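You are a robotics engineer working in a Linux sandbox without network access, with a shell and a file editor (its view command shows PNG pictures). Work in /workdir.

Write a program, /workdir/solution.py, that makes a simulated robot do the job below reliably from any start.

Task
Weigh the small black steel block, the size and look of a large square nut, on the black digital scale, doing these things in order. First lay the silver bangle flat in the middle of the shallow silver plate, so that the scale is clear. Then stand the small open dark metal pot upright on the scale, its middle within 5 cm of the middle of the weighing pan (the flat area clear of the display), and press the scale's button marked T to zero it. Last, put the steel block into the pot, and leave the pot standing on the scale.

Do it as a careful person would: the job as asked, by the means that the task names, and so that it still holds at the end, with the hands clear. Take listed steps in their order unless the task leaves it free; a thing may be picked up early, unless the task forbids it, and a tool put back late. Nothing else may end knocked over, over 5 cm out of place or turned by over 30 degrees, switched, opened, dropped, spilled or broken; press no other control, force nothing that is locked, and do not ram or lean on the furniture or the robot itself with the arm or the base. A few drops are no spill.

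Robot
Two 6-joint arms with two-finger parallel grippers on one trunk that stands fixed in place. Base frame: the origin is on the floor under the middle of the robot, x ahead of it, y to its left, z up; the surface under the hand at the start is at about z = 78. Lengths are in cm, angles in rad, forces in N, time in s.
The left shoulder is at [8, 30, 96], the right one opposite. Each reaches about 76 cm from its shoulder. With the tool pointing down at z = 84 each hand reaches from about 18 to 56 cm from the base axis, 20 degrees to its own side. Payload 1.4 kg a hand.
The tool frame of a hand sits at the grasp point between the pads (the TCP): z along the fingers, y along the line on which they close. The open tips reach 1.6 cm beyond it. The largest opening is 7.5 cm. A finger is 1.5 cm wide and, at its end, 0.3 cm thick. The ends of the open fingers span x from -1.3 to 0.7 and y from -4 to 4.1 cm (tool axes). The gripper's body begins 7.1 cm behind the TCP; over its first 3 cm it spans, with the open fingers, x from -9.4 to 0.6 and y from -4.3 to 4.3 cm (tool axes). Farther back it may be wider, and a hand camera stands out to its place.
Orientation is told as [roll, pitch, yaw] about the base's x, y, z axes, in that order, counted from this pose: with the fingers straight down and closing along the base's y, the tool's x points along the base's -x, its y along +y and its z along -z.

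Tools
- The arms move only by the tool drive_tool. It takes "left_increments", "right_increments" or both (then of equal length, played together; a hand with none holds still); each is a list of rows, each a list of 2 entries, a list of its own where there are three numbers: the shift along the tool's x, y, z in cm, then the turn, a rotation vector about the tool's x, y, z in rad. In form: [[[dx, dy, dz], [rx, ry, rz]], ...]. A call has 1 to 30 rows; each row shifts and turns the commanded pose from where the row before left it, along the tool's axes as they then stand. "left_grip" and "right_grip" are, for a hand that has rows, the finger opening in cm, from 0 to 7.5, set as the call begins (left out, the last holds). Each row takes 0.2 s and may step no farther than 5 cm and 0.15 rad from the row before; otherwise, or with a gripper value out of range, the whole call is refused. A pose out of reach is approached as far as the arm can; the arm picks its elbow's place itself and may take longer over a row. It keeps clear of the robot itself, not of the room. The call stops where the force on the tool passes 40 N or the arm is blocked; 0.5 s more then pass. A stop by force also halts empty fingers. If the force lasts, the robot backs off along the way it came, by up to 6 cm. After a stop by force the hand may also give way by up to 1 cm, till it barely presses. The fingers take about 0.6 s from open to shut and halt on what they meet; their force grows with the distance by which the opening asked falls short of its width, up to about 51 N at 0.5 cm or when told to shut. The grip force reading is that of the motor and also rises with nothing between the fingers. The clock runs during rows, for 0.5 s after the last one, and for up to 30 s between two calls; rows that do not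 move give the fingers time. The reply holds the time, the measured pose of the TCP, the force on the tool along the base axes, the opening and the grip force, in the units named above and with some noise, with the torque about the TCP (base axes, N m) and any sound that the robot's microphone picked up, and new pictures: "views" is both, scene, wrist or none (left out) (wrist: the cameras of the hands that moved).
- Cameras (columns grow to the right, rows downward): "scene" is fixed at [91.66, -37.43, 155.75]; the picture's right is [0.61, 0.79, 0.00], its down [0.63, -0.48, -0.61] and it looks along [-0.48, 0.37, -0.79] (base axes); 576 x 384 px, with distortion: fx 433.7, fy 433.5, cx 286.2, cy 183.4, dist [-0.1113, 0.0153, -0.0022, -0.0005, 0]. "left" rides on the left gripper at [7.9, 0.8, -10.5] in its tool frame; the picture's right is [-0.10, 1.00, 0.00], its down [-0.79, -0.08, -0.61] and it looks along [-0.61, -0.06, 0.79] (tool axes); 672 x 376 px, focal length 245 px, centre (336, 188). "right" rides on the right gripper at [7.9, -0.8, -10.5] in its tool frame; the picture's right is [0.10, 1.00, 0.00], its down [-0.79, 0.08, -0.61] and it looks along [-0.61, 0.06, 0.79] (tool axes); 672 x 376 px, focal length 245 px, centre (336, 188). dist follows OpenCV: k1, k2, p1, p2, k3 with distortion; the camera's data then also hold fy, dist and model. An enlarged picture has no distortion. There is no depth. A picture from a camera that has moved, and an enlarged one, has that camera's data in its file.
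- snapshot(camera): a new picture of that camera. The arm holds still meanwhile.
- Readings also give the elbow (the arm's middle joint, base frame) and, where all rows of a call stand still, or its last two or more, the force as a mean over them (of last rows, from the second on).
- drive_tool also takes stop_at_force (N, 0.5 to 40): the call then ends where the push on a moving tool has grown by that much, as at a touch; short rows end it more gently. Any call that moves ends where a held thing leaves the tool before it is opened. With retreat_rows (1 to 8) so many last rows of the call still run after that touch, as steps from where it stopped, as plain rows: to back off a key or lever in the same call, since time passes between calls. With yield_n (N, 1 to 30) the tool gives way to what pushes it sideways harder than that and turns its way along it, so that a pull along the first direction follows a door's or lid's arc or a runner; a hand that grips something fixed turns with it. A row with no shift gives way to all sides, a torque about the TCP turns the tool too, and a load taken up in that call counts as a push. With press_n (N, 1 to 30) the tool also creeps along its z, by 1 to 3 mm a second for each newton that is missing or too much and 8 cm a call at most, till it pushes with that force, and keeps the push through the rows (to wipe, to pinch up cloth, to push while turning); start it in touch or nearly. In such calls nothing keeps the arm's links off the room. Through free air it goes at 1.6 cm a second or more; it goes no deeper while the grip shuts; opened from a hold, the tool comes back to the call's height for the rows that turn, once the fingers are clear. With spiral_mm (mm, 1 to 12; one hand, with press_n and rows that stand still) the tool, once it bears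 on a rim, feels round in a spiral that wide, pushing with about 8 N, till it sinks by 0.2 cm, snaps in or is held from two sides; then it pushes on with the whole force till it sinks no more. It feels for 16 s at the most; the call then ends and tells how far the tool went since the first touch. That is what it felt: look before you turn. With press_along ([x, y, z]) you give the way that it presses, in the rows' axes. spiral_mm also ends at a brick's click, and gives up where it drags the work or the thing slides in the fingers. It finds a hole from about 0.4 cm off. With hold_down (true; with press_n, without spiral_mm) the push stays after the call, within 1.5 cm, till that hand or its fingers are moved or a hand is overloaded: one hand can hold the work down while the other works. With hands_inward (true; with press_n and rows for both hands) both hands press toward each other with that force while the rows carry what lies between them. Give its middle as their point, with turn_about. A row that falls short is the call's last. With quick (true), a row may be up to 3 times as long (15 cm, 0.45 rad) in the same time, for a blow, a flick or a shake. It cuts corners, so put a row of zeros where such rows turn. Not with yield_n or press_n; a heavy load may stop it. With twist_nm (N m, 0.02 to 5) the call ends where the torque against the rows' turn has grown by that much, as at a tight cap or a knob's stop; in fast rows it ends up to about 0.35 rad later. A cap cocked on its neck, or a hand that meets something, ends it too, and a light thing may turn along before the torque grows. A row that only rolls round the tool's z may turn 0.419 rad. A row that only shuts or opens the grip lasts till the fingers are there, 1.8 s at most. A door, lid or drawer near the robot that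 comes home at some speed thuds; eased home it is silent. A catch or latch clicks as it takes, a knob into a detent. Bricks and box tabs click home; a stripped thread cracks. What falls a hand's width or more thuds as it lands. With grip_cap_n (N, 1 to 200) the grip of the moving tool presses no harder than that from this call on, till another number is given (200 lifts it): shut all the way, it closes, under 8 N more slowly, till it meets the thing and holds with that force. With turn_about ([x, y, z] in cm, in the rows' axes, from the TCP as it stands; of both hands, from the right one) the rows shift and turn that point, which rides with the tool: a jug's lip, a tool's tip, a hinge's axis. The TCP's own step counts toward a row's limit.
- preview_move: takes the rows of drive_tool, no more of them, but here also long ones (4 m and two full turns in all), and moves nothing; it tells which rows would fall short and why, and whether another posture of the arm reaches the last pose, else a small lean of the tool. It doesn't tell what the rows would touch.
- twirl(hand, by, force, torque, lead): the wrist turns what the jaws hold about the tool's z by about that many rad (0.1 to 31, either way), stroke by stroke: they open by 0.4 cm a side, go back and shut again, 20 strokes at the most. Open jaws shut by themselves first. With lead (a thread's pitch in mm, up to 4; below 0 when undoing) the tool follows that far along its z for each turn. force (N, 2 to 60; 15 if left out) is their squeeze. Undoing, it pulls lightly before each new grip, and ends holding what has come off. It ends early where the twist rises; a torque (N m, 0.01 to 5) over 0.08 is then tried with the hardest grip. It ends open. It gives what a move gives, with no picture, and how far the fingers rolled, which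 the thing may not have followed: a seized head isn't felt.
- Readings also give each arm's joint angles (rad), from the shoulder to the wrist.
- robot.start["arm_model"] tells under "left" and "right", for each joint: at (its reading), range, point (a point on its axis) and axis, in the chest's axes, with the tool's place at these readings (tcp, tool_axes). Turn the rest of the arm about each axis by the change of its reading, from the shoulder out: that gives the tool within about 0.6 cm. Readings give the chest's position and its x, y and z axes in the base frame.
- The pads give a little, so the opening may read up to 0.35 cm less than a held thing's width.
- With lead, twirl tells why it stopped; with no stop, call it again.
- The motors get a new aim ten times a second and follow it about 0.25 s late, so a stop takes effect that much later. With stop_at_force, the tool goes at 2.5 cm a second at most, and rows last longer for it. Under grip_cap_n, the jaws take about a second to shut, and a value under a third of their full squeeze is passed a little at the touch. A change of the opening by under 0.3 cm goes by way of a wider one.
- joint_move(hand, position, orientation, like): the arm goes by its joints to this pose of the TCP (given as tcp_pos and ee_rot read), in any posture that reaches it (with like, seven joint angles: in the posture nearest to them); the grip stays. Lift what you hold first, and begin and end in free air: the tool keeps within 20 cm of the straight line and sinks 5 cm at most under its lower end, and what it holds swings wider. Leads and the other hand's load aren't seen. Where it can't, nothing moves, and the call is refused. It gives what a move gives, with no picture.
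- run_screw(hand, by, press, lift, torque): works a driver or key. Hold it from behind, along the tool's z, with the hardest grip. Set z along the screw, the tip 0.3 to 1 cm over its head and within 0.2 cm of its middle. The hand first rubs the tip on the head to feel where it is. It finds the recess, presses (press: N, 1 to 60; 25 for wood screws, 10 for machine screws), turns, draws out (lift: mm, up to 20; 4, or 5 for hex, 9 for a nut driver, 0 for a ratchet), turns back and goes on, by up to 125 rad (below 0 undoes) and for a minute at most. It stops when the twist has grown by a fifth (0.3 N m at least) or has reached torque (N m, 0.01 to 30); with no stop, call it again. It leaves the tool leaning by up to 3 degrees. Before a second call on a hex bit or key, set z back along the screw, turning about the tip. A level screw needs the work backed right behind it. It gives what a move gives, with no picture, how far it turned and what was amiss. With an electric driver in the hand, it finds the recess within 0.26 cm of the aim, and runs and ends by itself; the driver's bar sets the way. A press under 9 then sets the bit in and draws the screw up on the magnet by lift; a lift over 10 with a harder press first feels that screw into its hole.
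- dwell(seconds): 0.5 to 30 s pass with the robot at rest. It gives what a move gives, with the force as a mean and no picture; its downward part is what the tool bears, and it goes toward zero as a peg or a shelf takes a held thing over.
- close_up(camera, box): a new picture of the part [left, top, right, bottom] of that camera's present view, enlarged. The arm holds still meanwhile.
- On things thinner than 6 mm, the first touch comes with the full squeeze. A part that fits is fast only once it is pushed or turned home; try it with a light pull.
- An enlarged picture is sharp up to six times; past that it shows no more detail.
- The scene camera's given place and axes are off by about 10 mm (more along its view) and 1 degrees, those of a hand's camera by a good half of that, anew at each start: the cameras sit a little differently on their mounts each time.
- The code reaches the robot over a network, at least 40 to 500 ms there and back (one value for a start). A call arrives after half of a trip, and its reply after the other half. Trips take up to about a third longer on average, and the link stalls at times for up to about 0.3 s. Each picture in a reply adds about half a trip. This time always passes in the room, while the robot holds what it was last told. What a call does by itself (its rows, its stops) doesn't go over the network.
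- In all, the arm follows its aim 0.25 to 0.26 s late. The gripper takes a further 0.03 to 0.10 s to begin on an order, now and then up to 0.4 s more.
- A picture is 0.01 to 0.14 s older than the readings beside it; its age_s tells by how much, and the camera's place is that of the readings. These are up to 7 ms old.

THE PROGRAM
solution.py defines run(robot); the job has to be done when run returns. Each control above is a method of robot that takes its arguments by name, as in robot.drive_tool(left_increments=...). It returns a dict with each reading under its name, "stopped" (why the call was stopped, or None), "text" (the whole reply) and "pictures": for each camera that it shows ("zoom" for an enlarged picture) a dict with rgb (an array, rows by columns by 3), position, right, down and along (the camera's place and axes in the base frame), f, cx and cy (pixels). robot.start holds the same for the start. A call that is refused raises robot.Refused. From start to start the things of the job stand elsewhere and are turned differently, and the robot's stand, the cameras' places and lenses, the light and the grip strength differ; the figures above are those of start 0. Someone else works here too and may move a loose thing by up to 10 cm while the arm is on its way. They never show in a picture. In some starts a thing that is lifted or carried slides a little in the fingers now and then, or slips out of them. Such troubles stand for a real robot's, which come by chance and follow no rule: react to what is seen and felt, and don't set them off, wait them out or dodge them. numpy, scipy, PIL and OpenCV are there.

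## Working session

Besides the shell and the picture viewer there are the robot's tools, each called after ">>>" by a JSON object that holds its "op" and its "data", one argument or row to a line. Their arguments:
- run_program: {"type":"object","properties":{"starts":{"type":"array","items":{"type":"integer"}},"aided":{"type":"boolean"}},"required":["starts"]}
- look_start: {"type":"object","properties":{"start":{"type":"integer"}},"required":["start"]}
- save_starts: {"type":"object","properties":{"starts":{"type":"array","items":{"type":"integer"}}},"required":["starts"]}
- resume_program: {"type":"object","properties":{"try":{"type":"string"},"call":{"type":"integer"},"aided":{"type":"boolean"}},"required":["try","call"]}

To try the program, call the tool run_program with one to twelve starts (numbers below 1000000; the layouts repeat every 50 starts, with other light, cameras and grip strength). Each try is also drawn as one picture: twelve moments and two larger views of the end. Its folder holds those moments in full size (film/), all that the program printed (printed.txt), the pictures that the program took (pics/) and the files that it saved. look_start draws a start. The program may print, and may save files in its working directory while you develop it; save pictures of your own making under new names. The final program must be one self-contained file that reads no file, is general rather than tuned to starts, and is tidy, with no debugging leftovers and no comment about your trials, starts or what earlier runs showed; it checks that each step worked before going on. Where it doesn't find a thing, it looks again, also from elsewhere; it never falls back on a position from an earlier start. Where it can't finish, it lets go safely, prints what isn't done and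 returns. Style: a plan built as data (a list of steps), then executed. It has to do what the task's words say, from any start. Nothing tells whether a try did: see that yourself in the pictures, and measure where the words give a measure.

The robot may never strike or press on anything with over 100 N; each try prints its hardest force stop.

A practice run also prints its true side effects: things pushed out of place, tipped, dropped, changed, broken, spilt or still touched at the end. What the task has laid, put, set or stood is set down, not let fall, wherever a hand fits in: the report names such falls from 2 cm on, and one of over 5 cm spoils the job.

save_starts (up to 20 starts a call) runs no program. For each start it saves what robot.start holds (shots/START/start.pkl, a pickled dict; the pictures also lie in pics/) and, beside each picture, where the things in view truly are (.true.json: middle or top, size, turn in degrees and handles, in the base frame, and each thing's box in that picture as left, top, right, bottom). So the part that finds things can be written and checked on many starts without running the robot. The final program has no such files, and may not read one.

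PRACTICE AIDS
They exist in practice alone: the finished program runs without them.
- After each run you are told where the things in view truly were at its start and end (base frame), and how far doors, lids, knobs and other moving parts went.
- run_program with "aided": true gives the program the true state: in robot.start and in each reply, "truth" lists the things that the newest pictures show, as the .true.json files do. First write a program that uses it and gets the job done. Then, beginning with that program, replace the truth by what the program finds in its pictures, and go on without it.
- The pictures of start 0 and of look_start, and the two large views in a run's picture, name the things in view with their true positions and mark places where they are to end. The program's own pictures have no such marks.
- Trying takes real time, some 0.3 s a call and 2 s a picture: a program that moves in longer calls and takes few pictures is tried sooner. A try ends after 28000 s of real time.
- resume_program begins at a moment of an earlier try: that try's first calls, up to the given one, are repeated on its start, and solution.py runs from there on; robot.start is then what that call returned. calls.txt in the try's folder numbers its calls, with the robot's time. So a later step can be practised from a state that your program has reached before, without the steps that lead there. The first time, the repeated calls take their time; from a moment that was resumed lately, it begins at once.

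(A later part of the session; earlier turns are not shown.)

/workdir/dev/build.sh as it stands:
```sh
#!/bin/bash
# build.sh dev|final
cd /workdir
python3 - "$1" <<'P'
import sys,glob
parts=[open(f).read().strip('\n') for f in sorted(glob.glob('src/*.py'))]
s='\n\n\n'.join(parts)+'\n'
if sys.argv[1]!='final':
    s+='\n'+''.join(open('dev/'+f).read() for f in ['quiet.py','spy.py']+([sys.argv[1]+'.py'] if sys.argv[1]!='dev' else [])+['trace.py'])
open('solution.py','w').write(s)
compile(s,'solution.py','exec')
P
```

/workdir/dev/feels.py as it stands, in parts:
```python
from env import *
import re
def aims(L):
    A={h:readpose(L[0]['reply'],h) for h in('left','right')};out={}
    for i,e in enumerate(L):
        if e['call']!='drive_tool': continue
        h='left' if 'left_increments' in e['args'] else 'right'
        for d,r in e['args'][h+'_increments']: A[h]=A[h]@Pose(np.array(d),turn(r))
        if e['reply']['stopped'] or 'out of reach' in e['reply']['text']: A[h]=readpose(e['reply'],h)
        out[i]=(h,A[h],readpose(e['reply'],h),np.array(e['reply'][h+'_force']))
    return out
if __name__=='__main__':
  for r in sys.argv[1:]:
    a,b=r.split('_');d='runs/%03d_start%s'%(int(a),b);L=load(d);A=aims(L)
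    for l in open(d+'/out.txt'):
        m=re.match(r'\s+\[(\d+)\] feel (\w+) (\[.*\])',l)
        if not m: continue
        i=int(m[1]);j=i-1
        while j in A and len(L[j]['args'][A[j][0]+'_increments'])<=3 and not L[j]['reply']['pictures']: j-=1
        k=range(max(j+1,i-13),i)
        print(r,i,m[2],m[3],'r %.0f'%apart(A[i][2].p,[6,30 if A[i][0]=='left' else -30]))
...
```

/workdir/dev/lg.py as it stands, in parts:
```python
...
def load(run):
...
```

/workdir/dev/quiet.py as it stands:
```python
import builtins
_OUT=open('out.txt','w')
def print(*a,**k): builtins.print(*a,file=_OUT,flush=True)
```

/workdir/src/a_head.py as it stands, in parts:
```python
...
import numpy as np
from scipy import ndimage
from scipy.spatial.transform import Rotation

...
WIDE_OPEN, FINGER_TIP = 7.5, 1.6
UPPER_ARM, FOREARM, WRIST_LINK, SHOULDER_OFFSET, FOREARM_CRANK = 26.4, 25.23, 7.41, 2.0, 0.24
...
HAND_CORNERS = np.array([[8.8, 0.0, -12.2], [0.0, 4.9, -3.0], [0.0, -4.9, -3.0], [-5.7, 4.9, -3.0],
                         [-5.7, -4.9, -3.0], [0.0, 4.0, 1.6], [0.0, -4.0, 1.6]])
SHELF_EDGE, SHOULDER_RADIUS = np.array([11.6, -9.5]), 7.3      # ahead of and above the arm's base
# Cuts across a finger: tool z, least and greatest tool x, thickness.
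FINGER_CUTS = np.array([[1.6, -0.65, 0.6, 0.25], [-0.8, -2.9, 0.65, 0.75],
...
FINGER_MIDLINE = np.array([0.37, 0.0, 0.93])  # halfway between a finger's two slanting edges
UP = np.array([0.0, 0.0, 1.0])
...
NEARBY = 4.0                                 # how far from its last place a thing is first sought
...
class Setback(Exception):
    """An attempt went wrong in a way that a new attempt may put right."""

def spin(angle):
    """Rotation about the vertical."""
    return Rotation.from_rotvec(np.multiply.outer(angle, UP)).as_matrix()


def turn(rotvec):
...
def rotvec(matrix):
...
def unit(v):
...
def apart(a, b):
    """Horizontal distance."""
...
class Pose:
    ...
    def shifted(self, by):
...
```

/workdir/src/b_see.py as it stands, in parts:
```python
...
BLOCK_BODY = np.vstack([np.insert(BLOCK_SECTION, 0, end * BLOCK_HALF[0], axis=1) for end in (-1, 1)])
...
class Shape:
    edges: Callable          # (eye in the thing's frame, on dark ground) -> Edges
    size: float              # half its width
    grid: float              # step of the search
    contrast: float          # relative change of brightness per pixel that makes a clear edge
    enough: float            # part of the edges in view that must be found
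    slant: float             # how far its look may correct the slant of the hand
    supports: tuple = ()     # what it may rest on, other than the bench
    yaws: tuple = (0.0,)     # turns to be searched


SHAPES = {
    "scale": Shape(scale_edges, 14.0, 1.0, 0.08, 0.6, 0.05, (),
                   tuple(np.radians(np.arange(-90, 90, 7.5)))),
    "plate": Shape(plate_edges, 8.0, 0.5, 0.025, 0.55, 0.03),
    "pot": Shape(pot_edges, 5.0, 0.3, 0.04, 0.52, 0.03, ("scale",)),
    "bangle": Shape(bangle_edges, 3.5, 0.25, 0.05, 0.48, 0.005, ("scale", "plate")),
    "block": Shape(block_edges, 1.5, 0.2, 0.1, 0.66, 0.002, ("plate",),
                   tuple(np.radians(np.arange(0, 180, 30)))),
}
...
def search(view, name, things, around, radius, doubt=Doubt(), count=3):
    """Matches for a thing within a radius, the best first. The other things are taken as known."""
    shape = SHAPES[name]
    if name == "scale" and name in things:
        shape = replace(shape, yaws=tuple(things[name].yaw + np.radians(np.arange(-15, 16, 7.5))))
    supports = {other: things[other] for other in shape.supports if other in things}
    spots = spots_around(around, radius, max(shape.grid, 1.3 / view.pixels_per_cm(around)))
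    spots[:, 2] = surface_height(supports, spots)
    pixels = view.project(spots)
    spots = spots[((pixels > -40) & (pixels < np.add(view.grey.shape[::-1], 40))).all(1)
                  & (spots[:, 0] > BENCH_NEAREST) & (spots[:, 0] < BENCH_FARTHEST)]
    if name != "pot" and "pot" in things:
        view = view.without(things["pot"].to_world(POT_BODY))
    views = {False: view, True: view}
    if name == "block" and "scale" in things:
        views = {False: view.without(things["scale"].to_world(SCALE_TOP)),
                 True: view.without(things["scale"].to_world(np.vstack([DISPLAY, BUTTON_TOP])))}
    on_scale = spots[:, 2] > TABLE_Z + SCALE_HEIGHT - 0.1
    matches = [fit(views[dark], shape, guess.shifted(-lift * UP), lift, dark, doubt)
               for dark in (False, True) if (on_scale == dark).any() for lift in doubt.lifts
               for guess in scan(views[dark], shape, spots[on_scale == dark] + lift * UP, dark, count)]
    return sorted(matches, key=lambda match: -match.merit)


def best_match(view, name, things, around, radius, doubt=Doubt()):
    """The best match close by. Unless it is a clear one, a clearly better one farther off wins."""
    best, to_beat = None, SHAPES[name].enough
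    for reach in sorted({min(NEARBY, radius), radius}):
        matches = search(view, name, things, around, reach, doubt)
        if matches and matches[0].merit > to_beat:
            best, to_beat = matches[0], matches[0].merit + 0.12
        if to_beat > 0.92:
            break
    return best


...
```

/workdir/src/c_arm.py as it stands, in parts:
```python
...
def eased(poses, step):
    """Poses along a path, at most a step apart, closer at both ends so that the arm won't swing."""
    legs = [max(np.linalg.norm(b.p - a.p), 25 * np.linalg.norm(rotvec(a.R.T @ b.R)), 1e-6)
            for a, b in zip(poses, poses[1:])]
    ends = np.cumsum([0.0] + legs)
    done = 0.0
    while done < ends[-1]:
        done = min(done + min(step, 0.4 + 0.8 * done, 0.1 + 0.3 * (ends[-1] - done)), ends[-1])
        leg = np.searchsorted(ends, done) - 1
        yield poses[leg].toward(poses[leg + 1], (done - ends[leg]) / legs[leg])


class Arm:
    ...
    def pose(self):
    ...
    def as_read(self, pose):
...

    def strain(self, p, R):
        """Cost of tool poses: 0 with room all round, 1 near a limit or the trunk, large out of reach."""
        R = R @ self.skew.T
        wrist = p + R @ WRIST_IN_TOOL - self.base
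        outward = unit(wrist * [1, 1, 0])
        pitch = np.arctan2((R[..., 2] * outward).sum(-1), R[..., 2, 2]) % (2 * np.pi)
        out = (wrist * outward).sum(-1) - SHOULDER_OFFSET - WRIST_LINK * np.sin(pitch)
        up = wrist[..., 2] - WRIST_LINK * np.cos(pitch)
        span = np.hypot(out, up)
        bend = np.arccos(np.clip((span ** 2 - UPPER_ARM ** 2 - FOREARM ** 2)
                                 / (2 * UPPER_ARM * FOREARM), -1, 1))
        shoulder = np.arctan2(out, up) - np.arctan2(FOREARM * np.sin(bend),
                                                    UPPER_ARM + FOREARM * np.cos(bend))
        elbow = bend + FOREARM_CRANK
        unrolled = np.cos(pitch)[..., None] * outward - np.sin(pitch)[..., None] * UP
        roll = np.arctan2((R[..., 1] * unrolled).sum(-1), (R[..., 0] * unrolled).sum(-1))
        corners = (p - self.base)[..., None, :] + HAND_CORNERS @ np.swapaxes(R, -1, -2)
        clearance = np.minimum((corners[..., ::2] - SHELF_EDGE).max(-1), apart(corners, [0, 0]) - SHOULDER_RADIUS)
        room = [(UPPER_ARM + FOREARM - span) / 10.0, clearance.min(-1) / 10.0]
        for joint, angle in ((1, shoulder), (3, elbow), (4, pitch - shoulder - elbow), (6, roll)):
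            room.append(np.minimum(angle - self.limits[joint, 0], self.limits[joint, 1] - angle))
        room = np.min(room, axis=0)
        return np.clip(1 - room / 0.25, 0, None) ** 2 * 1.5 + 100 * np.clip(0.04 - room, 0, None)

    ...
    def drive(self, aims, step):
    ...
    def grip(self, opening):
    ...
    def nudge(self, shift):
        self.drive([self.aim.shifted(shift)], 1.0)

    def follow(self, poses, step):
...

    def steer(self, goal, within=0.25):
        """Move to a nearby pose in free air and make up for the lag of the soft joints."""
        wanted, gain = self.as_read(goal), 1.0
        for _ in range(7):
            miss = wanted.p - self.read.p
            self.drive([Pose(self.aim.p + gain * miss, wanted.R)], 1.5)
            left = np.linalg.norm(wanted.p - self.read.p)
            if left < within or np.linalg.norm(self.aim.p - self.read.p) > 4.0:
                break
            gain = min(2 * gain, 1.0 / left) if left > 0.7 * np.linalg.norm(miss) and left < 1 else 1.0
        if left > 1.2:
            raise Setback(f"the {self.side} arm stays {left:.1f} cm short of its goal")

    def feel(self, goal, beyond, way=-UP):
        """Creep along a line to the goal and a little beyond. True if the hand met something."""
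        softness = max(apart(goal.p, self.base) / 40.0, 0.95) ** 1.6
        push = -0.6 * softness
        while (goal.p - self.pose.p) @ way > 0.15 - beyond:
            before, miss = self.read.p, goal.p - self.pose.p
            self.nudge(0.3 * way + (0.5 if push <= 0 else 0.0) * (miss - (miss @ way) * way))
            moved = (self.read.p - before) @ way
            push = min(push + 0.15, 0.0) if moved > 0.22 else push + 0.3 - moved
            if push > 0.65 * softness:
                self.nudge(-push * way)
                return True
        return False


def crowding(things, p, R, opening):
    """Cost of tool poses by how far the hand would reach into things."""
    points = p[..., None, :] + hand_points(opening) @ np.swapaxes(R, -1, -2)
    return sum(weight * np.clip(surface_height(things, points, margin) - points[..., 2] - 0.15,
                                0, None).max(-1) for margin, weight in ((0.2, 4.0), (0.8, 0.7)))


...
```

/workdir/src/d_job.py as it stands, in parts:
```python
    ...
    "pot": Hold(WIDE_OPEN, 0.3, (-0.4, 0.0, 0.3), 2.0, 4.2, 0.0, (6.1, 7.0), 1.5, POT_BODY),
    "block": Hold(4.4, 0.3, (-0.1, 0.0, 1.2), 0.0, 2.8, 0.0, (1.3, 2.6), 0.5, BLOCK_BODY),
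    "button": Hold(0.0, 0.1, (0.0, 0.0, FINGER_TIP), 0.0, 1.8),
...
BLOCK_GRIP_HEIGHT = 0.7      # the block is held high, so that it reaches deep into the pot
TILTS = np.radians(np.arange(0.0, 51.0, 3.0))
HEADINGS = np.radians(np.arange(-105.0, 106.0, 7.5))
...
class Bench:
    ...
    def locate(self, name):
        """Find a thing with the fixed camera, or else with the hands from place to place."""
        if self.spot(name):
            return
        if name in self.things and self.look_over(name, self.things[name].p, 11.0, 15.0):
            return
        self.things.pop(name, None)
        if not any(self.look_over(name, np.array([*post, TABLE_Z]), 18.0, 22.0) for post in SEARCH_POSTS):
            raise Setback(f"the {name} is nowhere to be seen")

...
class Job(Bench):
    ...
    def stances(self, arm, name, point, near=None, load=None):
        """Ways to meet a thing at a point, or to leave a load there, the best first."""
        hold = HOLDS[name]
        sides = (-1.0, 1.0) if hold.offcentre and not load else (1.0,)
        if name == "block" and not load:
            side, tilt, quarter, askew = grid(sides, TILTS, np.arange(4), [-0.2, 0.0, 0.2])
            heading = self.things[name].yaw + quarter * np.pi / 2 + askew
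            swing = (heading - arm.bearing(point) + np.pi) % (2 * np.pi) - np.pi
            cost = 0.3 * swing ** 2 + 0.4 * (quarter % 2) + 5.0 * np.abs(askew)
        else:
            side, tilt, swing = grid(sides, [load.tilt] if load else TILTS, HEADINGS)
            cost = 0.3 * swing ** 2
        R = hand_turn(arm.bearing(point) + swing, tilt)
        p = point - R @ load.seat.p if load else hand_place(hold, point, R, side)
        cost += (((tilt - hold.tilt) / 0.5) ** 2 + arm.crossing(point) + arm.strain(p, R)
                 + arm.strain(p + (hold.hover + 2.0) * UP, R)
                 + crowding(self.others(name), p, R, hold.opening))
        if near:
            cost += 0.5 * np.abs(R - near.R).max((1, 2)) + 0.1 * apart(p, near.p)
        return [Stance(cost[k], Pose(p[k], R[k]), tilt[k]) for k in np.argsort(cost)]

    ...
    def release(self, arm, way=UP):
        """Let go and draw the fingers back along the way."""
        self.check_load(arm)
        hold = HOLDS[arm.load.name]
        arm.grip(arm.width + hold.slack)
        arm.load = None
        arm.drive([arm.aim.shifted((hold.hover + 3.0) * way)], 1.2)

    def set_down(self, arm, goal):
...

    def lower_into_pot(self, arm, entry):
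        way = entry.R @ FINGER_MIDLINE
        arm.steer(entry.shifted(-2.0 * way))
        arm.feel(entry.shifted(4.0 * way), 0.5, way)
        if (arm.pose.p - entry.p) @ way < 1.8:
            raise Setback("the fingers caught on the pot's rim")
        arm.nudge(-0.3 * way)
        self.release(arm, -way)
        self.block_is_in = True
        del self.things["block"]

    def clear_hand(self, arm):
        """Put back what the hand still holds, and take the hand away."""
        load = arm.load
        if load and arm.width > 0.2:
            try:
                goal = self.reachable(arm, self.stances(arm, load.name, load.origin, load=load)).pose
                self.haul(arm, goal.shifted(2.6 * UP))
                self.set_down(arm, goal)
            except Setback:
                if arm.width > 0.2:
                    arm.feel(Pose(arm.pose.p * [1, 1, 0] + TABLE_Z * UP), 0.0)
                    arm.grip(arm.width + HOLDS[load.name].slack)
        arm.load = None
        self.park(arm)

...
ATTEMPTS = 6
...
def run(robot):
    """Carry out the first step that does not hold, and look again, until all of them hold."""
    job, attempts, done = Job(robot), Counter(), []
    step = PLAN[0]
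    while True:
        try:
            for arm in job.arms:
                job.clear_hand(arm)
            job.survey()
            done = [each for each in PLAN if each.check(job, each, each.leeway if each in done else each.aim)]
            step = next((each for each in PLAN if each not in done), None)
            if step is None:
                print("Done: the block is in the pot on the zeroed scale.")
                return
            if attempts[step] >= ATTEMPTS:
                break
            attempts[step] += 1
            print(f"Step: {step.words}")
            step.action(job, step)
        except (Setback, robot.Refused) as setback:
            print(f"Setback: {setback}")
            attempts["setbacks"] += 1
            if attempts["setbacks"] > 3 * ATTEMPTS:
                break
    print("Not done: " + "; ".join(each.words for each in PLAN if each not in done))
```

```bash
cd /workdir && cat dev/env.py dev/kin.py | head -90; python3 - <<'P'
import pickle
s=pickle.load(open('/workdir/shots/0/start.pkl','rb'))
print(s['arm_model']['right'])
print([k for k in s])
P
```

```text
import sys,glob,pickle,json,time
sys.path.insert(0,'/workdir/dev')
from lg import *
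exec(''.join(open(f).read() for f in sorted(glob.glob('/workdir/src/*.py'))))
np.set_printoptions(precision=2,suppress=True,linewidth=200)
NAMES={'scale':'scale','bangle':'silver bangle','plate':'silver offering plate','pot':'punch pot','block':'steel die block'}
HALF={'scale':.9,'bangle':.42,'plate':.8,'pot':2.75,'block':.8}
def truth(lst,out=None):
    out={} if out is None else out
    T={t['name']:t for t in lst}
    if 'silver plate' in T and 'silver offering plate' not in T: T['silver offering plate']=dict(centre=np.array(T['silver plate']['top'])+[0,0,.3],yaw=0,tilt=0)
    for n,m in NAMES.items():
        if m in T:
            t=T[m];out[n]=Pose(np.array(t['centre'])-HALF[n]*UP,spin(np.radians(t['yaw']+(90 if n=='scale' else 0))));out[n].t=t['tilt']
    return out
def shot(i):
    s=pickle.load(open(f'/workdir/shots/{i}/start.pkl','rb'));T={}
    for c in('left','right','scene'): truth(json.load(open(f'/workdir/shots/{i}/pics/000_{c}.true.json'))['things'],T)
    return s,T
def readpose(r,h): return Pose(np.array(r[h+'_tcp_pos'],float),Rotation.from_euler('xyz',r[h+'_ee_rot']).as_matrix()@FINGERS_DOWN)
def overlay(rgb,view,items,k=3,box=None,pad=15,gamma=.7):
    uvs=[]
    for name,pose,dark in items:
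        e=SHAPES[name].edges(pose.to_local(view.eye.p),dark);uvs.append(view.project(pose.to_world(e.points)))
    u=np.vstack(uvs);H,W=rgb.shape[:2]
    x0,y0,x1,y1=box or (int(np.clip(u[:,0].min()-pad,0,W-20)),int(np.clip(u[:,1].min()-pad,0,H-20)),int(np.clip(u[:,0].max()+pad,20,W)),int(np.clip(u[:,1].max()+pad,20,H)))
    k=min(560/(x1-x0),336/(y1-y0))
    im=cv2.resize((255*(rgb[y0:y1,x0:x1]/255.)**gamma).astype(np.uint8),None,fx=k,fy=k,interpolation=cv2.INTER_CUBIC)
    for p in u:
        q=((p-[x0,y0]+.5)*k-.5).round().astype(int)
        if abs(q).max()<5000: cv2.circle(im,tuple(q),1,(255,0,0),-1)
    return im
def dview(d):
    p={**d['pic'],'rgb':cv2.imdecode(d['pic']['rgb'],1)};T={k:Pose(*q) for k,q in d['T'].items()}
    if d['cam']=='zoom':
        k=min(1,DETAIL/View(p).pixels_per_cm(T['scale'].p));p={**p,'rgb':cv2.resize(p['rgb'],None,fx=k,fy=k,interpolation=cv2.INTER_AREA),'f':p['f']*k,'cx':p['cx']*k,'cy':p['cy']*k};v=View(p)
    else: v=View(p);v.eye=Pose(*d['eye']);v.hidden=cv2.imdecode(d['hidden'],0)
    return p,v,T
def level(v,m,pivot):
    v=copy(v);Q=turn(-m.slant);v.eye=Pose(Q@(v.eye.p-pivot)+pivot-m.lift*UP,Q@v.eye.R);return v
import pickle,numpy as np
from scipy.spatial.transform import Rotation as Ro
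from scipy.optimize import least_squares
np.set_printoptions(precision=2,suppress=True,linewidth=200)
R0=np.diag([-1,1,-1.])
s=pickle.load(open('shots/0/start.pkl','rb'))
def fk(m,q):
    R=np.eye(3);t=np.zeros(3)
    for k in range(7):
        a=np.array(m['axis'][k]);p=np.array(m['point'][k])
        if not a.any(): continue
        Q=Ro.from_rotvec(a/np.linalg.norm(a)*(q[k]-m['at'][k])).as_matrix()
        t=t+R@(p-Q@p);R=R@Q
    return R@np.array(m['tcp'])+t+[0,0,96],R@np.array(m['tool_axes']).T
def ik(m,p,R):
    idx=[0,1,3,4,5,6]
    rg=np.array(m['range'])[idx]
    def f(x):
        q=np.zeros(7);q[idx]=x
        pp,RR=fk(m,q)
        return np.r_[pp-p,20*Ro.from_matrix(RR@R.T).as_rotvec()]
    r=least_squares(f,np.array(m['at'])[idx],bounds=(rg[:,0],rg[:,1]))
    return r.x,np.linalg.norm(r.fun)
if __name__=='__main__':
    m=s['arm_model']['left']
    for z in [80,84,90,96]:
      for tilt in [-20,-10,0,10,20,30,40,50,60]:
        ok=[]
        for r in range(10,80,1):
            R=Ro.from_euler('y',-np.radians(tilt)).as_matrix()@R0
            q,e=ik(m,np.array([6+r,30,z]),R)
            if e<0.05: ok.append((r,q))
        print(z,tilt,ok[0][0],ok[0][1],ok[-1][0],ok[-1][1])
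{'at': [0.40247, 0.04782, 0.0, 1.59715, 1.50639, 1.56573, 0.40143], 'range': [[-2.58309, 3.01942], [-1.53589, 2.05949], [0.0, 0.0], [0.03491, 3.05433], [-1.53589, 1.53589], [0.03491, 3.10669], [-2.05949, 2.05949]], 'point': [[6.0, -30.0, -4.09], [7.84, -29.21, 0.0], [7.84, -29.21, 0.0], [9.0, -28.72, 26.37], [31.89, -18.98, 30.54], [35.46, -17.46, 23.1], [31.79, -19.01, 19.61]], 'axis': [[0.0, 0.0, 1.0], [-0.3916, 0.9201, 0.0], [0.0, 0.0, 0.0], [-0.3916, 0.9201, 0.0], [-0.3916, 0.9201, 0.0], [-0.9201, -0.3916, 0.0097], [-0.0109, 0.0008, -0.9999]], 'slides': [False, False, False, False, False, False, False], 'tcp': [27.24, -19.0, 6.56], 'tool_axes': [[-0.9999, -0.0009, 0.0109], [-0.0009, 1.0, 0.0009], [-0.0109, 0.0008, -0.9999]]}
['stopped', 'text', 'time_s', 'left_tcp_pos', 'left_ee_rot', 'left_force', 'left_torque', 'left_grip_width', 'left_grip_force', 'left_joint angles', 'left_elbow', 'right_tcp_pos', 'right_ee_rot', 'right_force', 'right_torque', 'right_grip_width', 'right_grip_force', 'right_joint angles', 'right_elbow', 'chest position', 'chest axes', 'pictures', 'arm_model']
```

```bash
cd /workdir && cat > dev/play.py <<'P'
from feels import *
def jac(m,q):
    R=np.eye(3);t=np.zeros(3);ax=[];pt=[]
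    for k in (0,1,3,4,5,6):
        a=unit(np.array(m['axis'][k]));p=np.array(m['point'][k]);ax.append(R@a);pt.append(R@p+t)
        Q=turn(a*(q[k]-m['at'][k]));t=t+R@(p-Q@p);R=R@Q
    tcp=R@np.array(m['tcp'])+t
    return np.vstack([np.cross(ax,tcp-np.array(pt)).T,np.array(ax).T])
if __name__=='__main__':
  d=sys.argv[1];L=load(d);A=aims(L);prev=None
  for i in range(int(sys.argv[2]),int(sys.argv[3])):
    if i not in A: continue
    h,aim,rd,F=A[i];q=np.array(L[i]['reply'][h+'_joint angles']);J=jac(L[0]['reply']['arm_model'][h],q)
    lag=np.linalg.solve(J,np.r_[aim.p-rd.p,rotvec(aim.R@rd.R.T)]);q=q[[0,1,3,4,5,6]]
    print(i,'lag',(1000*lag).round().astype(int),'moved',(1000*(q-prev)).round().astype(int) if prev is not None else '','aim-read',aim.p-rd.p,'Jz',J[2].round(0));prev=q
P
python3 dev/play.py runs/010_start4 222 232; python3 dev/play.py runs/010_start11 24 45;  python3 dev/play.py runs/010_start6 208 224
```

```text
222 lag [  2  -1  19 -16   7   2] moved  aim-read [-0.03 -0.07 -0.45] Jz [  0. -53. -33.  -7.   2.   0.]
223 lag [  2   0  18 -16   8   4] moved [0 0 0 0 0 0] aim-read [-0.03 -0.07 -0.46] Jz [  0. -53. -33.  -7.   2.   0.]
225 lag [ -6  11  -3 -13  -5  -8] moved [ -8 103 -17 -85  -7 -25] aim-read [ 0.34  0.07 -0.41] Jz [  0. -55. -32.  -7.   2.  -0.]
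226 lag [-5  9  0 -1 -4 -7] moved [ -6  19 -37   3  -2  -5] aim-read [ 0.15 -0.21 -0.51] Jz [  0. -55. -33.  -8.   2.   0.]
227 lag [ -4 -25  18 -16  -5  -8] moved [  0  -5  63 -28   0   0] aim-read [0.27 0.08 0.86] Jz [  0. -54. -32.  -7.   2.  -0.]
228 lag [-5  2 12 -6 -6 -7] moved [   0    0 -103   73    0    0] aim-read [ 0.08 -0.26 -0.46] Jz [  0. -55. -33.  -8.   2.   0.]
229 lag [ -4 -15  27 -19  -6  -7] moved [  0   3  63 -52   0   0] aim-read [ 0.12 -0.17  0.11] Jz [  0. -55. -32.  -7.   2.  -0.]
230 lag [ -4 -11   4  -4  -7  -8] moved [ 0 -2 -3 11  0  0] aim-read [0.19 0.02 0.51] Jz [  0. -55. -32.  -7.   2.  -0.]
231 lag [-4  5  6 -3 -3 -5] moved [  0   4 -72  48   0   0] aim-read [ 0.08 -0.23 -0.49] Jz [  0. -55. -33.  -8.   2.   0.]
24 lag [-4 13 -3 -4 -9 -5] moved  aim-read [ 0.08  0.1  -0.56] Jz [ -0. -54. -31.  -6.   0.   0.]
25 lag [-4 13 -3 -4 -9 -5] moved [0 0 0 0 0 0] aim-read [ 0.08  0.1  -0.57] Jz [ -0. -54. -31.  -6.   0.   0.]
27 lag [  1 -22  11  -8   7  -3] moved [   5  -26  110 -112    3   -4] aim-read [ 0.17 -0.04  0.89] Jz [ -0. -54. -32.  -7.   0.   0.]
28 lag [  2 -15  -5   7   8   0] moved [  0  -7 -40  44   0   0] aim-read [ 0.11 -0.06  0.91] Jz [ -0. -54. -32.  -7.   0.   0.]
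29 lag [  2 -14   4  -1   7   0] moved [ 0  1 -2 -2  0  0] aim-read [ 0.06 -0.04  0.62] Jz [ -0. -54. -32.  -7.   0.   0.]
30 lag [  2 -16   9  -8   5   0] moved [ 2  0 11 -7  2  0] aim-read [ 0.12 -0.1   0.67] Jz [ -0. -54. -32.  -7.   0.   0.]
31 lag [  1 -14   6  -6   4   0] moved [ 0  2  7 -9  0  2] aim-read [ 0.13 -0.08  0.6 ] Jz [ -0. -54. -32.  -7.   0.   0.]
32 lag [  1 -14  13  -9   4  -1] moved [  0   0   5 -10   0   0] aim-read [ 0.06 -0.01  0.4 ] Jz [ -0. -54. -32.  -7.   0.   0.]
33 lag [  3 -17  16 -11   6   1] moved [ -2   2  12 -12   0  -2] aim-read [ 0.02 -0.09  0.48] Jz [ -0. -54. -32.  -7.   0.   0.]
34 lag [  3 -14  14 -10   5   1] moved [  2   0   9 -11   0   0] aim-read [ 0.   -0.08  0.4 ] Jz [ -0. -54. -32.  -7.   0.   0.]
35 lag [  2 -14  14  -9   6   0] moved [  0   2   7 -10   0   2] aim-read [-0.03 -0.03  0.34] Jz [ -0. -54. -32.  -7.   0.   0.]
36 lag [  2 -14  11 -10   5   2] moved [  0   1  15 -12   0   0] aim-read [ 0.1  -0.1   0.51] Jz [ -0. -54. -32.  -7.   0.   0.]
37 lag [ 2 -9  9 -8  4  0] moved [ 0  0  4 -7  0 -2] aim-read [ 0.05 -0.07  0.26] Jz [ -0. -54. -32.  -7.   0.   0.]
38 lag [  2  -6  13 -13   5   1] moved [ 0  0  0 -4  2  2] aim-read [ 0.02 -0.03 -0.  ] Jz [ -0. -54. -32.  -7.   0.   0.]
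39 lag [  2  -3  20 -22   5   1] moved [ 0  0  2 -2 -2 -2] aim-read [-0.   -0.05 -0.29] Jz [ -0. -54. -32.  -7.   0.   0.]
40 lag [  2   2  21 -27   4   1] moved [ 0 -1  3 -5  2  0] aim-read [ 0.01 -0.04 -0.58] Jz [ -0. -54. -32.  -7.   0.   0.]
41 lag [  1  12  11 -22   2   0] moved [  0  -7  14 -12   0   2] aim-read [ 0.03 -0.04 -0.84] Jz [ -0. -54. -32.  -7.   0.   0.]
42 lag [1 1 4 1 5 0] moved [  0  -4 -16  16   0   0] aim-read [-0.1   0.07 -0.15] Jz [ -0. -54. -32.  -7.   0.   0.]
43 lag [ 2  1 13 -6  5  1] moved [  0   0 -10   8   0   0] aim-read [-0.18  0.08 -0.4 ] Jz [ -0. -55. -32.  -7.   0.   0.]
44 lag [ 2  1 12 -6  5  1] moved [ 0  2  0  0 -2  0] aim-read [-0.18  0.08 -0.38] Jz [ -0. -55. -32.  -7.   0.   0.]
208 lag [ 4  9  1 -6  9  8] moved  aim-read [-0.    0.08 -0.38] Jz [  0. -39. -26.  -2.   0.   0.]
209 lag [ 4  9  2 -7  9  8] moved [0 0 0 0 0 0] aim-read [-0.    0.07 -0.39] Jz [  0. -39. -26.  -2.   0.   0.]
211 lag [-1 15  8 -6  4 -3] moved [ -12   60   98 -172    1  -14] aim-read [-0.07 -0.35 -0.76] Jz [  0. -39. -25.  -2.   0.   0.]
212 lag [-3  6 10 -7  3 -2] moved [ -4   0  26 -21  -1  -5] aim-read [-0.01 -0.33 -0.46] Jz [  0. -39. -25.  -2.   0.   0.]
213 lag [-2  4  2  1  4 -1] moved [-2  0 -2  1  0 -2] aim-read [ 0.03 -0.2  -0.2 ] Jz [  0. -39. -25.  -2.   0.   0.]
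214 lag [ 0  3  1 -1  4  1] moved [  0   0 -19  23   0   0] aim-read [ 0.01 -0.07 -0.12] Jz [  0. -39. -25.  -2.   0.   0.]
215 lag [ 0  3  1 -1  4  0] moved [0 0 0 0 1 0] aim-read [ 0.03 -0.08 -0.13] Jz [  0. -39. -25.  -2.   0.   0.]
217 lag [-3 10  4 -9  3  4] moved [ 0  1 -9  7  0  4] aim-read [ 0.12 -0.13 -0.46] Jz [  0. -39. -25.  -2.   0.   0.]
218 lag [ -4   7  16 -18   3  -1] moved [ -3  14   0 -16   2   0] aim-read [ 0.05 -0.32 -0.62] Jz [  0. -39. -25.  -2.   0.   0.]
219 lag [ -1 -19  16 -11   2   2] moved [ 2 -8 30  0  0  0] aim-read [ 0.04 -0.1   0.35] Jz [  0. -38. -24.  -2.   0.   0.]
220 lag [ 0 -4  6 -7  4  4] moved [ -2   1 -40  32  -2   0] aim-read [0.07 0.01 0.03] Jz [  0. -39. -25.  -2.   0.   0.]
221 lag [ -1   4   8 -13   3   4] moved [ 2  0  0 -5  2  0] aim-read [ 0.08 -0.04 -0.32] Jz [  0. -39. -25.  -2.   0.   0.]
222 lag [ -2   9  16 -14   2   3] moved [  0   4   7 -21   0   0] aim-read [-0.1  -0.34 -0.73] Jz [  0. -39. -25.  -2.   0.   0.]
223 lag [ -2 -16  18 -18   3   3] moved [  0  -5  56 -26   0   0] aim-read [ 0.11 -0.04  0.21] Jz [  0. -38. -24.  -2.   0.   0.]
```

```bash
cd /workdir && grep -n "block" runs/010_start5/out.txt | sed -n 6,22p | cut -c1-130; grep -n "block" runs/010_start12/out.txt | sed -n 6,20p | cut -c1-130
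```

```text
64:Step: put the steel block into the pot
65:  [176] left   block  m0.81 v1.00 n0.44 err [-0.38 -1.21  0.  ] lift 0.08 slant [0. 0.] 
66:  [179] left   block  m0.50 v1.00 n0.33 err [-0.47 -0.93  0.  ] lift 0.02 slant [ 0. -0.] MISS
67:  [179] left   block  m0.50 v1.00 n0.34 err [-0.47 -0.93  0.  ] lift 0.02 slant [ 0. -0.] MISS
68:  [181] left   block  m0.86 v1.00 n0.42 err [-0.55 -1.06  0.  ] lift 0.04 slant [0. 0.] 
69:  [184] left   block  m0.82 v1.00 n0.42 err [-0.39 -1.14  0.  ] lift 0.09 slant [0. 0.] 
70:  [187] left   block  m0.48 v1.00 n0.38 err [-0.52 -0.79  0.  ] lift 0.03 slant [-0. -0.] MISS
71:  [187] left   block  m0.48 v1.00 n0.38 err [-0.52 -0.79  0.  ] lift 0.03 slant [-0. -0.] MISS
72:  [189] left   block  m0.86 v1.00 n0.00 err [-0.57 -1.06  0.  ] lift 0.02 slant [0. 0.] 
73:  [192] left   block  m0.81 v1.00 n0.43 err [-0.43 -1.09  0.  ] lift 0.11 slant [-0.  0.] 
74:  [195] left   block  m0.50 v1.00 n0.37 err [-0.63 -0.81  0.  ] lift 0.02 slant [ 0. -0.] MISS
75:  [195] left   block  m0.50 v1.00 n0.37 err [-0.63 -0.81  0.  ] lift 0.02 slant [ 0. -0.] MISS
76:  [197] left   block  m0.86 v1.00 n0.00 err [-0.58 -1.    0.  ] lift -0.00 slant [0. 0.] 
77:Setback: the block does not keep its place
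82:  [204] zoom   block  m0.91 v1.00 n0.32 err [-0.61 -1.13  0.  ]  
83:Step: put the steel block into the pot
84:  [209] left   block  m0.84 v1.00 n0.41 err [-0.51 -1.19  0.  ] lift 0.09 slant [-0.  0.] 
61:Step: put the steel block into the pot
62:  [186] left   block  m0.85 v1.00 n0.51 err [-0.57 -1.4   0.  ] lift 0.06 slant [-0. -0.] 
63:  [189] left   block  m0.38 v1.00 n0.30 err [-0.48 -1.19  0.  ] lift 0.08 slant [-0. -0.] MISS
64:  [189] left   block  m0.38 v1.00 n0.30 err [-0.48 -1.19  0.  ] lift 0.08 slant [-0. -0.] MISS
65:  [191] left   block  m0.96 v1.00 n0.00 err [-0.69 -1.14  0.  ] lift 0.02 slant [-0.  0.] 
66:  [194] left   block  m0.83 v1.00 n0.51 err [-0.66 -1.43  0.  ] lift 0.06 slant [-0. -0.] 
67:  [198] left   block  m0.31 v1.00 n0.15 err [-0.07 -1.26  0.  ] lift 0.00 slant [ 0. -0.] MISS
68:  [198] left   block  m0.31 v1.00 n0.31 err [-1.61 10.21  0.  ] lift 0.00 slant [0. 0.] MISS
69:  [200] left   block  m0.97 v1.00 n0.00 err [-0.75 -1.19  0.  ] lift 0.01 slant [-0.  0.] 
70:  [203] left   block  m0.84 v1.00 n0.52 err [-0.69 -1.48  0.  ] lift 0.11 slant [-0. -0.] 
71:  [206] left   block  m0.40 v1.00 n0.00 err [-0.65 -1.2   0.  ] lift 0.07 slant [-0. -0.] MISS
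72:  [206] left   block  m0.40 v1.00 n0.31 err [-0.65 -1.2   0.  ] lift 0.07 slant [-0. -0.] MISS
73:  [208] left   block  m0.97 v1.00 n0.00 err [-0.8  -1.16  0.  ] lift -0.01 slant [-0.  0.] 
74:Setback: the block does not keep its place
79:  [215] zoom   block  m0.92 v1.00 n0.36 err [-0.61 -1.08  0.  ]  
```

```bash
cd /workdir && python3 dev/seen.py 10_5:176,179,181 10_12:186,189,191 full
```

```text
(no output)
```

View /workdir/dev/w.png

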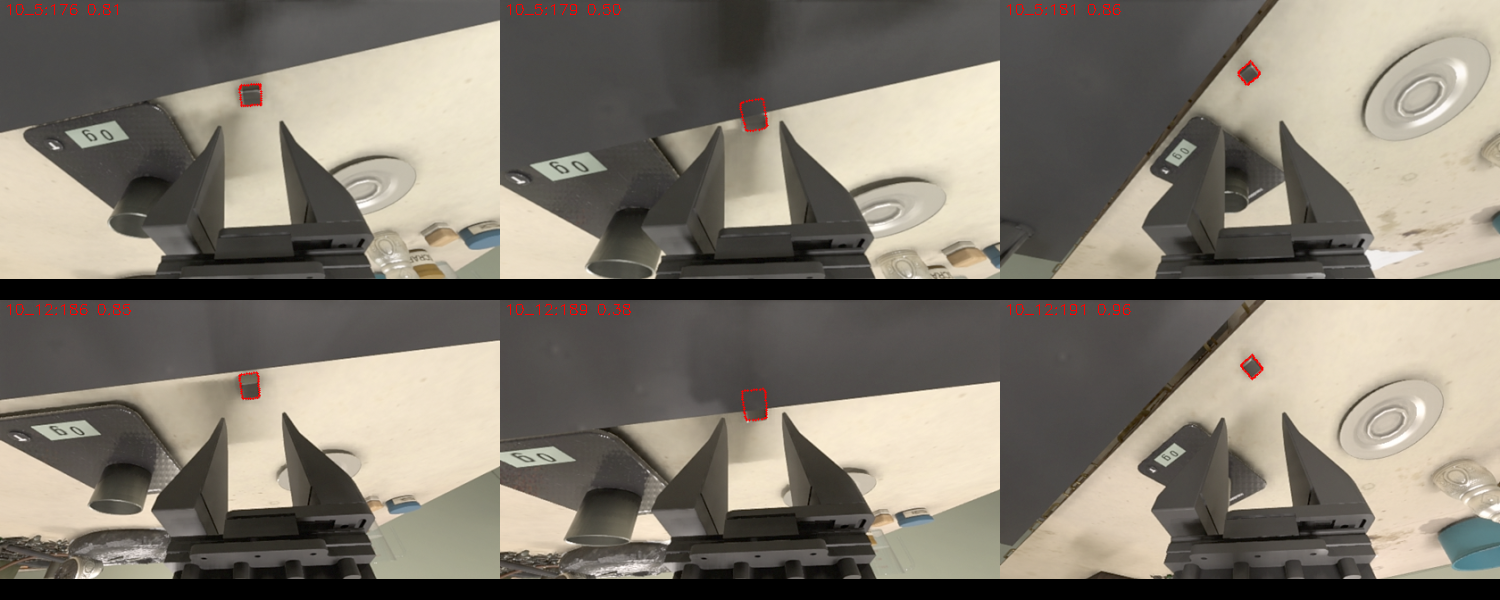

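```bash
cd /workdir && python3 - <<'P'
import re
def sub(f,a,b):
    s=open('src/'+f).read();assert s.count(a)==1,(f,a,s.count(a));open('src/'+f,'w').write(s.replace(a,b))
sub('a_head.py',"from scipy import ndimage\n","")
sub('a_head.py',"# Cuts across a finger","SIGHT_LINE = np.linspace([7.9, 0.0, -10.5], [2.5, 0.0, 2.0], 7)  # from the camera past the fingertips\n# Cuts across a finger")
sub('a_head.py','''def spin(angle):''','''class Lost(Setback):
    """A thing was looked for everywhere and not found."""


def spin(angle):''')
# seeing
sub('b_see.py',"""    yaws: tuple = (0.0,)     # turns to be searched
""","""    yaws: tuple = (0.0,)     # turns to be searched
    trust: float = 0.0       # how much less is enough at the place where it was last seen
""")
sub('b_see.py','''"block": Shape(block_edges, 1.5, 0.2, 0.1, 0.66, 0.002, ("plate",),
                   tuple(np.radians(np.arange(0, 180, 30)))),''','''"block": Shape(block_edges, 1.5, 0.2, 0.08, 0.68, 0.002, ("plate",),
                   tuple(np.radians(np.arange(0, 180, 30))), 0.16),''')
sub('b_see.py','''    best, to_beat = None, SHAPES[name].enough
    for reach in sorted({min(NEARBY, radius), radius}):
        matches = search(view, name, things, around, reach, doubt)
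        if matches and matches[0].merit > to_beat:
            best, to_beat = matches[0], matches[0].merit + 0.12
        if to_beat > 0.92:
            break
    return best
''','''    shape = SHAPES[name]
    best, to_beat = None, shape.enough
    for reach in sorted({min(NEARBY, radius), radius}):
        for match in search(view, name, things, around, reach, doubt)[:1]:
            expected = not best and name in things and apart(match.pose.p, things[name].p) < 1.5
            if match.merit + expected * shape.trust > to_beat:
                best, to_beat = match, max(match.merit, shape.enough) + 0.12
        if to_beat > 0.92:
            break
    return best
''')
# moving
sub('c_arm.py',"done = min(done + min(step, 0.4 + 0.8 * done, 0.1 + 0.3 * (ends[-1] - done)), ends[-1])","done = min(done + min(step, 0.3 + 0.8 * done, 0.1 + 0.3 * (ends[-1] - done)), ends[-1])")
sub('c_arm.py','''        corners = (p - self.base)[..., None, :] + HAND_CORNERS @ np.swapaxes(R, -1, -2)
        clearance = np.minimum((corners[..., ::2] - SHELF_EDGE).max(-1), apart(corners, [0, 0]) - SHOULDER_RADIUS)
        room = [(UPPER_ARM + FOREARM - span) / 10.0, clearance.min(-1) / 10.0]
''','''        room = [(UPPER_ARM + FOREARM - span) / 10.0, self.clearance(p, R, HAND_CORNERS) / 10.0]
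''')
sub('c_arm.py','''    def strain(self, p, R):''','''    def clearance(self, p, R, points):
        """How far points of the tool frame stay from the trunk's shelf and the arm's shoulder."""
        placed = (p - self.base)[..., None, :] + points @ np.swapaxes(R, -1, -2)
        return np.minimum((placed[..., ::2] - SHELF_EDGE).max(-1),
                          apart(placed, [0, 0]) - SHOULDER_RADIUS).min(-1)

    def strain(self, p, R):''')
sub('c_arm.py','''        self.drive([self.aim.shifted(shift)], 1.0)
''','''        self.drive([self.aim.shifted(shift)], 0.2)
''')
s=open('src/c_arm.py').read()
a=s.index('    def steer(');b=s.index('    def feel(')
s=s[:a]+'''    def steer(self, goal, within=0.25):
        """Move to a nearby pose in free air, adding what the soft joints lag by to their command."""
        wanted = self.as_read(goal)
        for _ in range(8):
            self.drive([Pose(self.aim.p + wanted.p - self.read.p, wanted.R @ self.read.R.T @ self.aim.R)], 1.5)
            left = np.linalg.norm(wanted.p - self.read.p)
            if left < within or np.linalg.norm(self.aim.p - self.read.p) > 4.5:
                break
        if left > 1.2:
            raise Setback(f"the {self.side} arm stays short of its goal")

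'''+s[b:]
s=s.replace("self.nudge(-push * way)","self.nudge(-0.5 * push * way)")
open('src/c_arm.py','w').write(s)
# job
sub('d_job.py','''                 + arm.strain(p + (hold.hover + 2.0) * UP, R)
''','''                 + arm.strain(p + (hold.hover + 2.0) * UP, R) + 3.0 * (arm.clearance(p, R, SIGHT_LINE) < 0.5)
''')
sub('d_job.py','''raise Setback(f"the {name} is nowhere to be seen")''','''raise Lost(f"the {name} is nowhere to be seen")''')
sub('d_job.py','''            attempts["setbacks"] += 1
            if attempts["setbacks"] > 3 * ATTEMPTS:''','''            attempts["setbacks"] += ATTEMPTS if isinstance(setback, Lost) else 1
            if attempts["setbacks"] >= 3 * ATTEMPTS:''')
s=open('src/d_job.py').read()
a=s.index('    def lower_into_pot(');b=s.index('    def clear_hand(')
s=s[:a]+'''    def lower_into_pot(self, arm, entry):
        """Take the block as deep as the fingers fit with room to open, and let go there."""
        way = entry.R @ FINGER_MIDLINE
        arm.steer(entry.shifted(-2.0 * way))
        touched = arm.feel(entry.shifted(POT_REACH * way), 0.0, way)
        if (arm.pose.p - entry.p) @ way < 1.8:
            raise Setback("the fingers caught on the pot's rim")
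        if touched:
            arm.back_off(-way, 0.4)
        self.release(arm, -way)
        self.block_is_in = True
        del self.things["block"]

'''+s[b:]
s=s.replace('''        arm.grip(arm.width + hold.slack)
        arm.load = None
        arm.drive([arm.aim.shifted((hold.hover + 3.0) * way)], 1.2)
''','''        opening = min(arm.width + hold.slack, WIDE_OPEN)
        for _ in range(3):
            arm.grip(opening)
            if arm.width > opening - 0.2:
                break
            arm.grip(0.0)
            arm.back_off(way, 0.4)
        arm.load = None
        arm.drive([arm.aim.shifted((hold.hover + 3.0) * way)], 1.2)
''').replace('"""Let go and draw the fingers back along the way."""','"""Let go, from a little farther back if the fingers are hemmed in, and draw them away."""')
s=s.replace("(1.3, 2.6), 0.5, BLOCK_BODY","(1.3, 2.6), 0.45, BLOCK_BODY")
s=s.replace("TILTS = np","POT_REACH = 3.3              # how deep the fingers go into the pot before they near its rim\nTILTS = np")
open('src/d_job.py','w').write(s)
sub('c_arm.py','''def crowding(''','''    def back_off(self, way, distance):
        """Draw back from a touch until the hand has really moved that far."""
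        start = self.read.p
        for _ in range(12):
            if (self.read.p - start) @ way < distance - 0.1:
                self.nudge(0.25 * way)


def crowding(''')
s=open('src/c_arm.py').read().replace("        return False\n\n\n    def back_off","        return False\n\n    def back_off");open('src/c_arm.py','w').write(s)
P
grep -n ndimage src/*.py dev/*.py | head; dev/build.sh dev
```

```text
dev/pnp.py:4:from scipy import ndimage as ni
```

```bash
cd /workdir && python3 - <<'P'
def sub(f,a,b):
    s=open('src/'+f).read();assert s.count(a)==1,(f,a,s.count(a));open('src/'+f,'w').write(s.replace(a,b))
sub('d_job.py','''            arm.back_off(way, 0.4)
        arm.load = None
''','''            arm.back_off(way, 0.4)
        else:
            raise Setback("the fingers have no room to open")
        arm.load = None
''')
P
dev/build.sh dev
```

```text
(no output)
```

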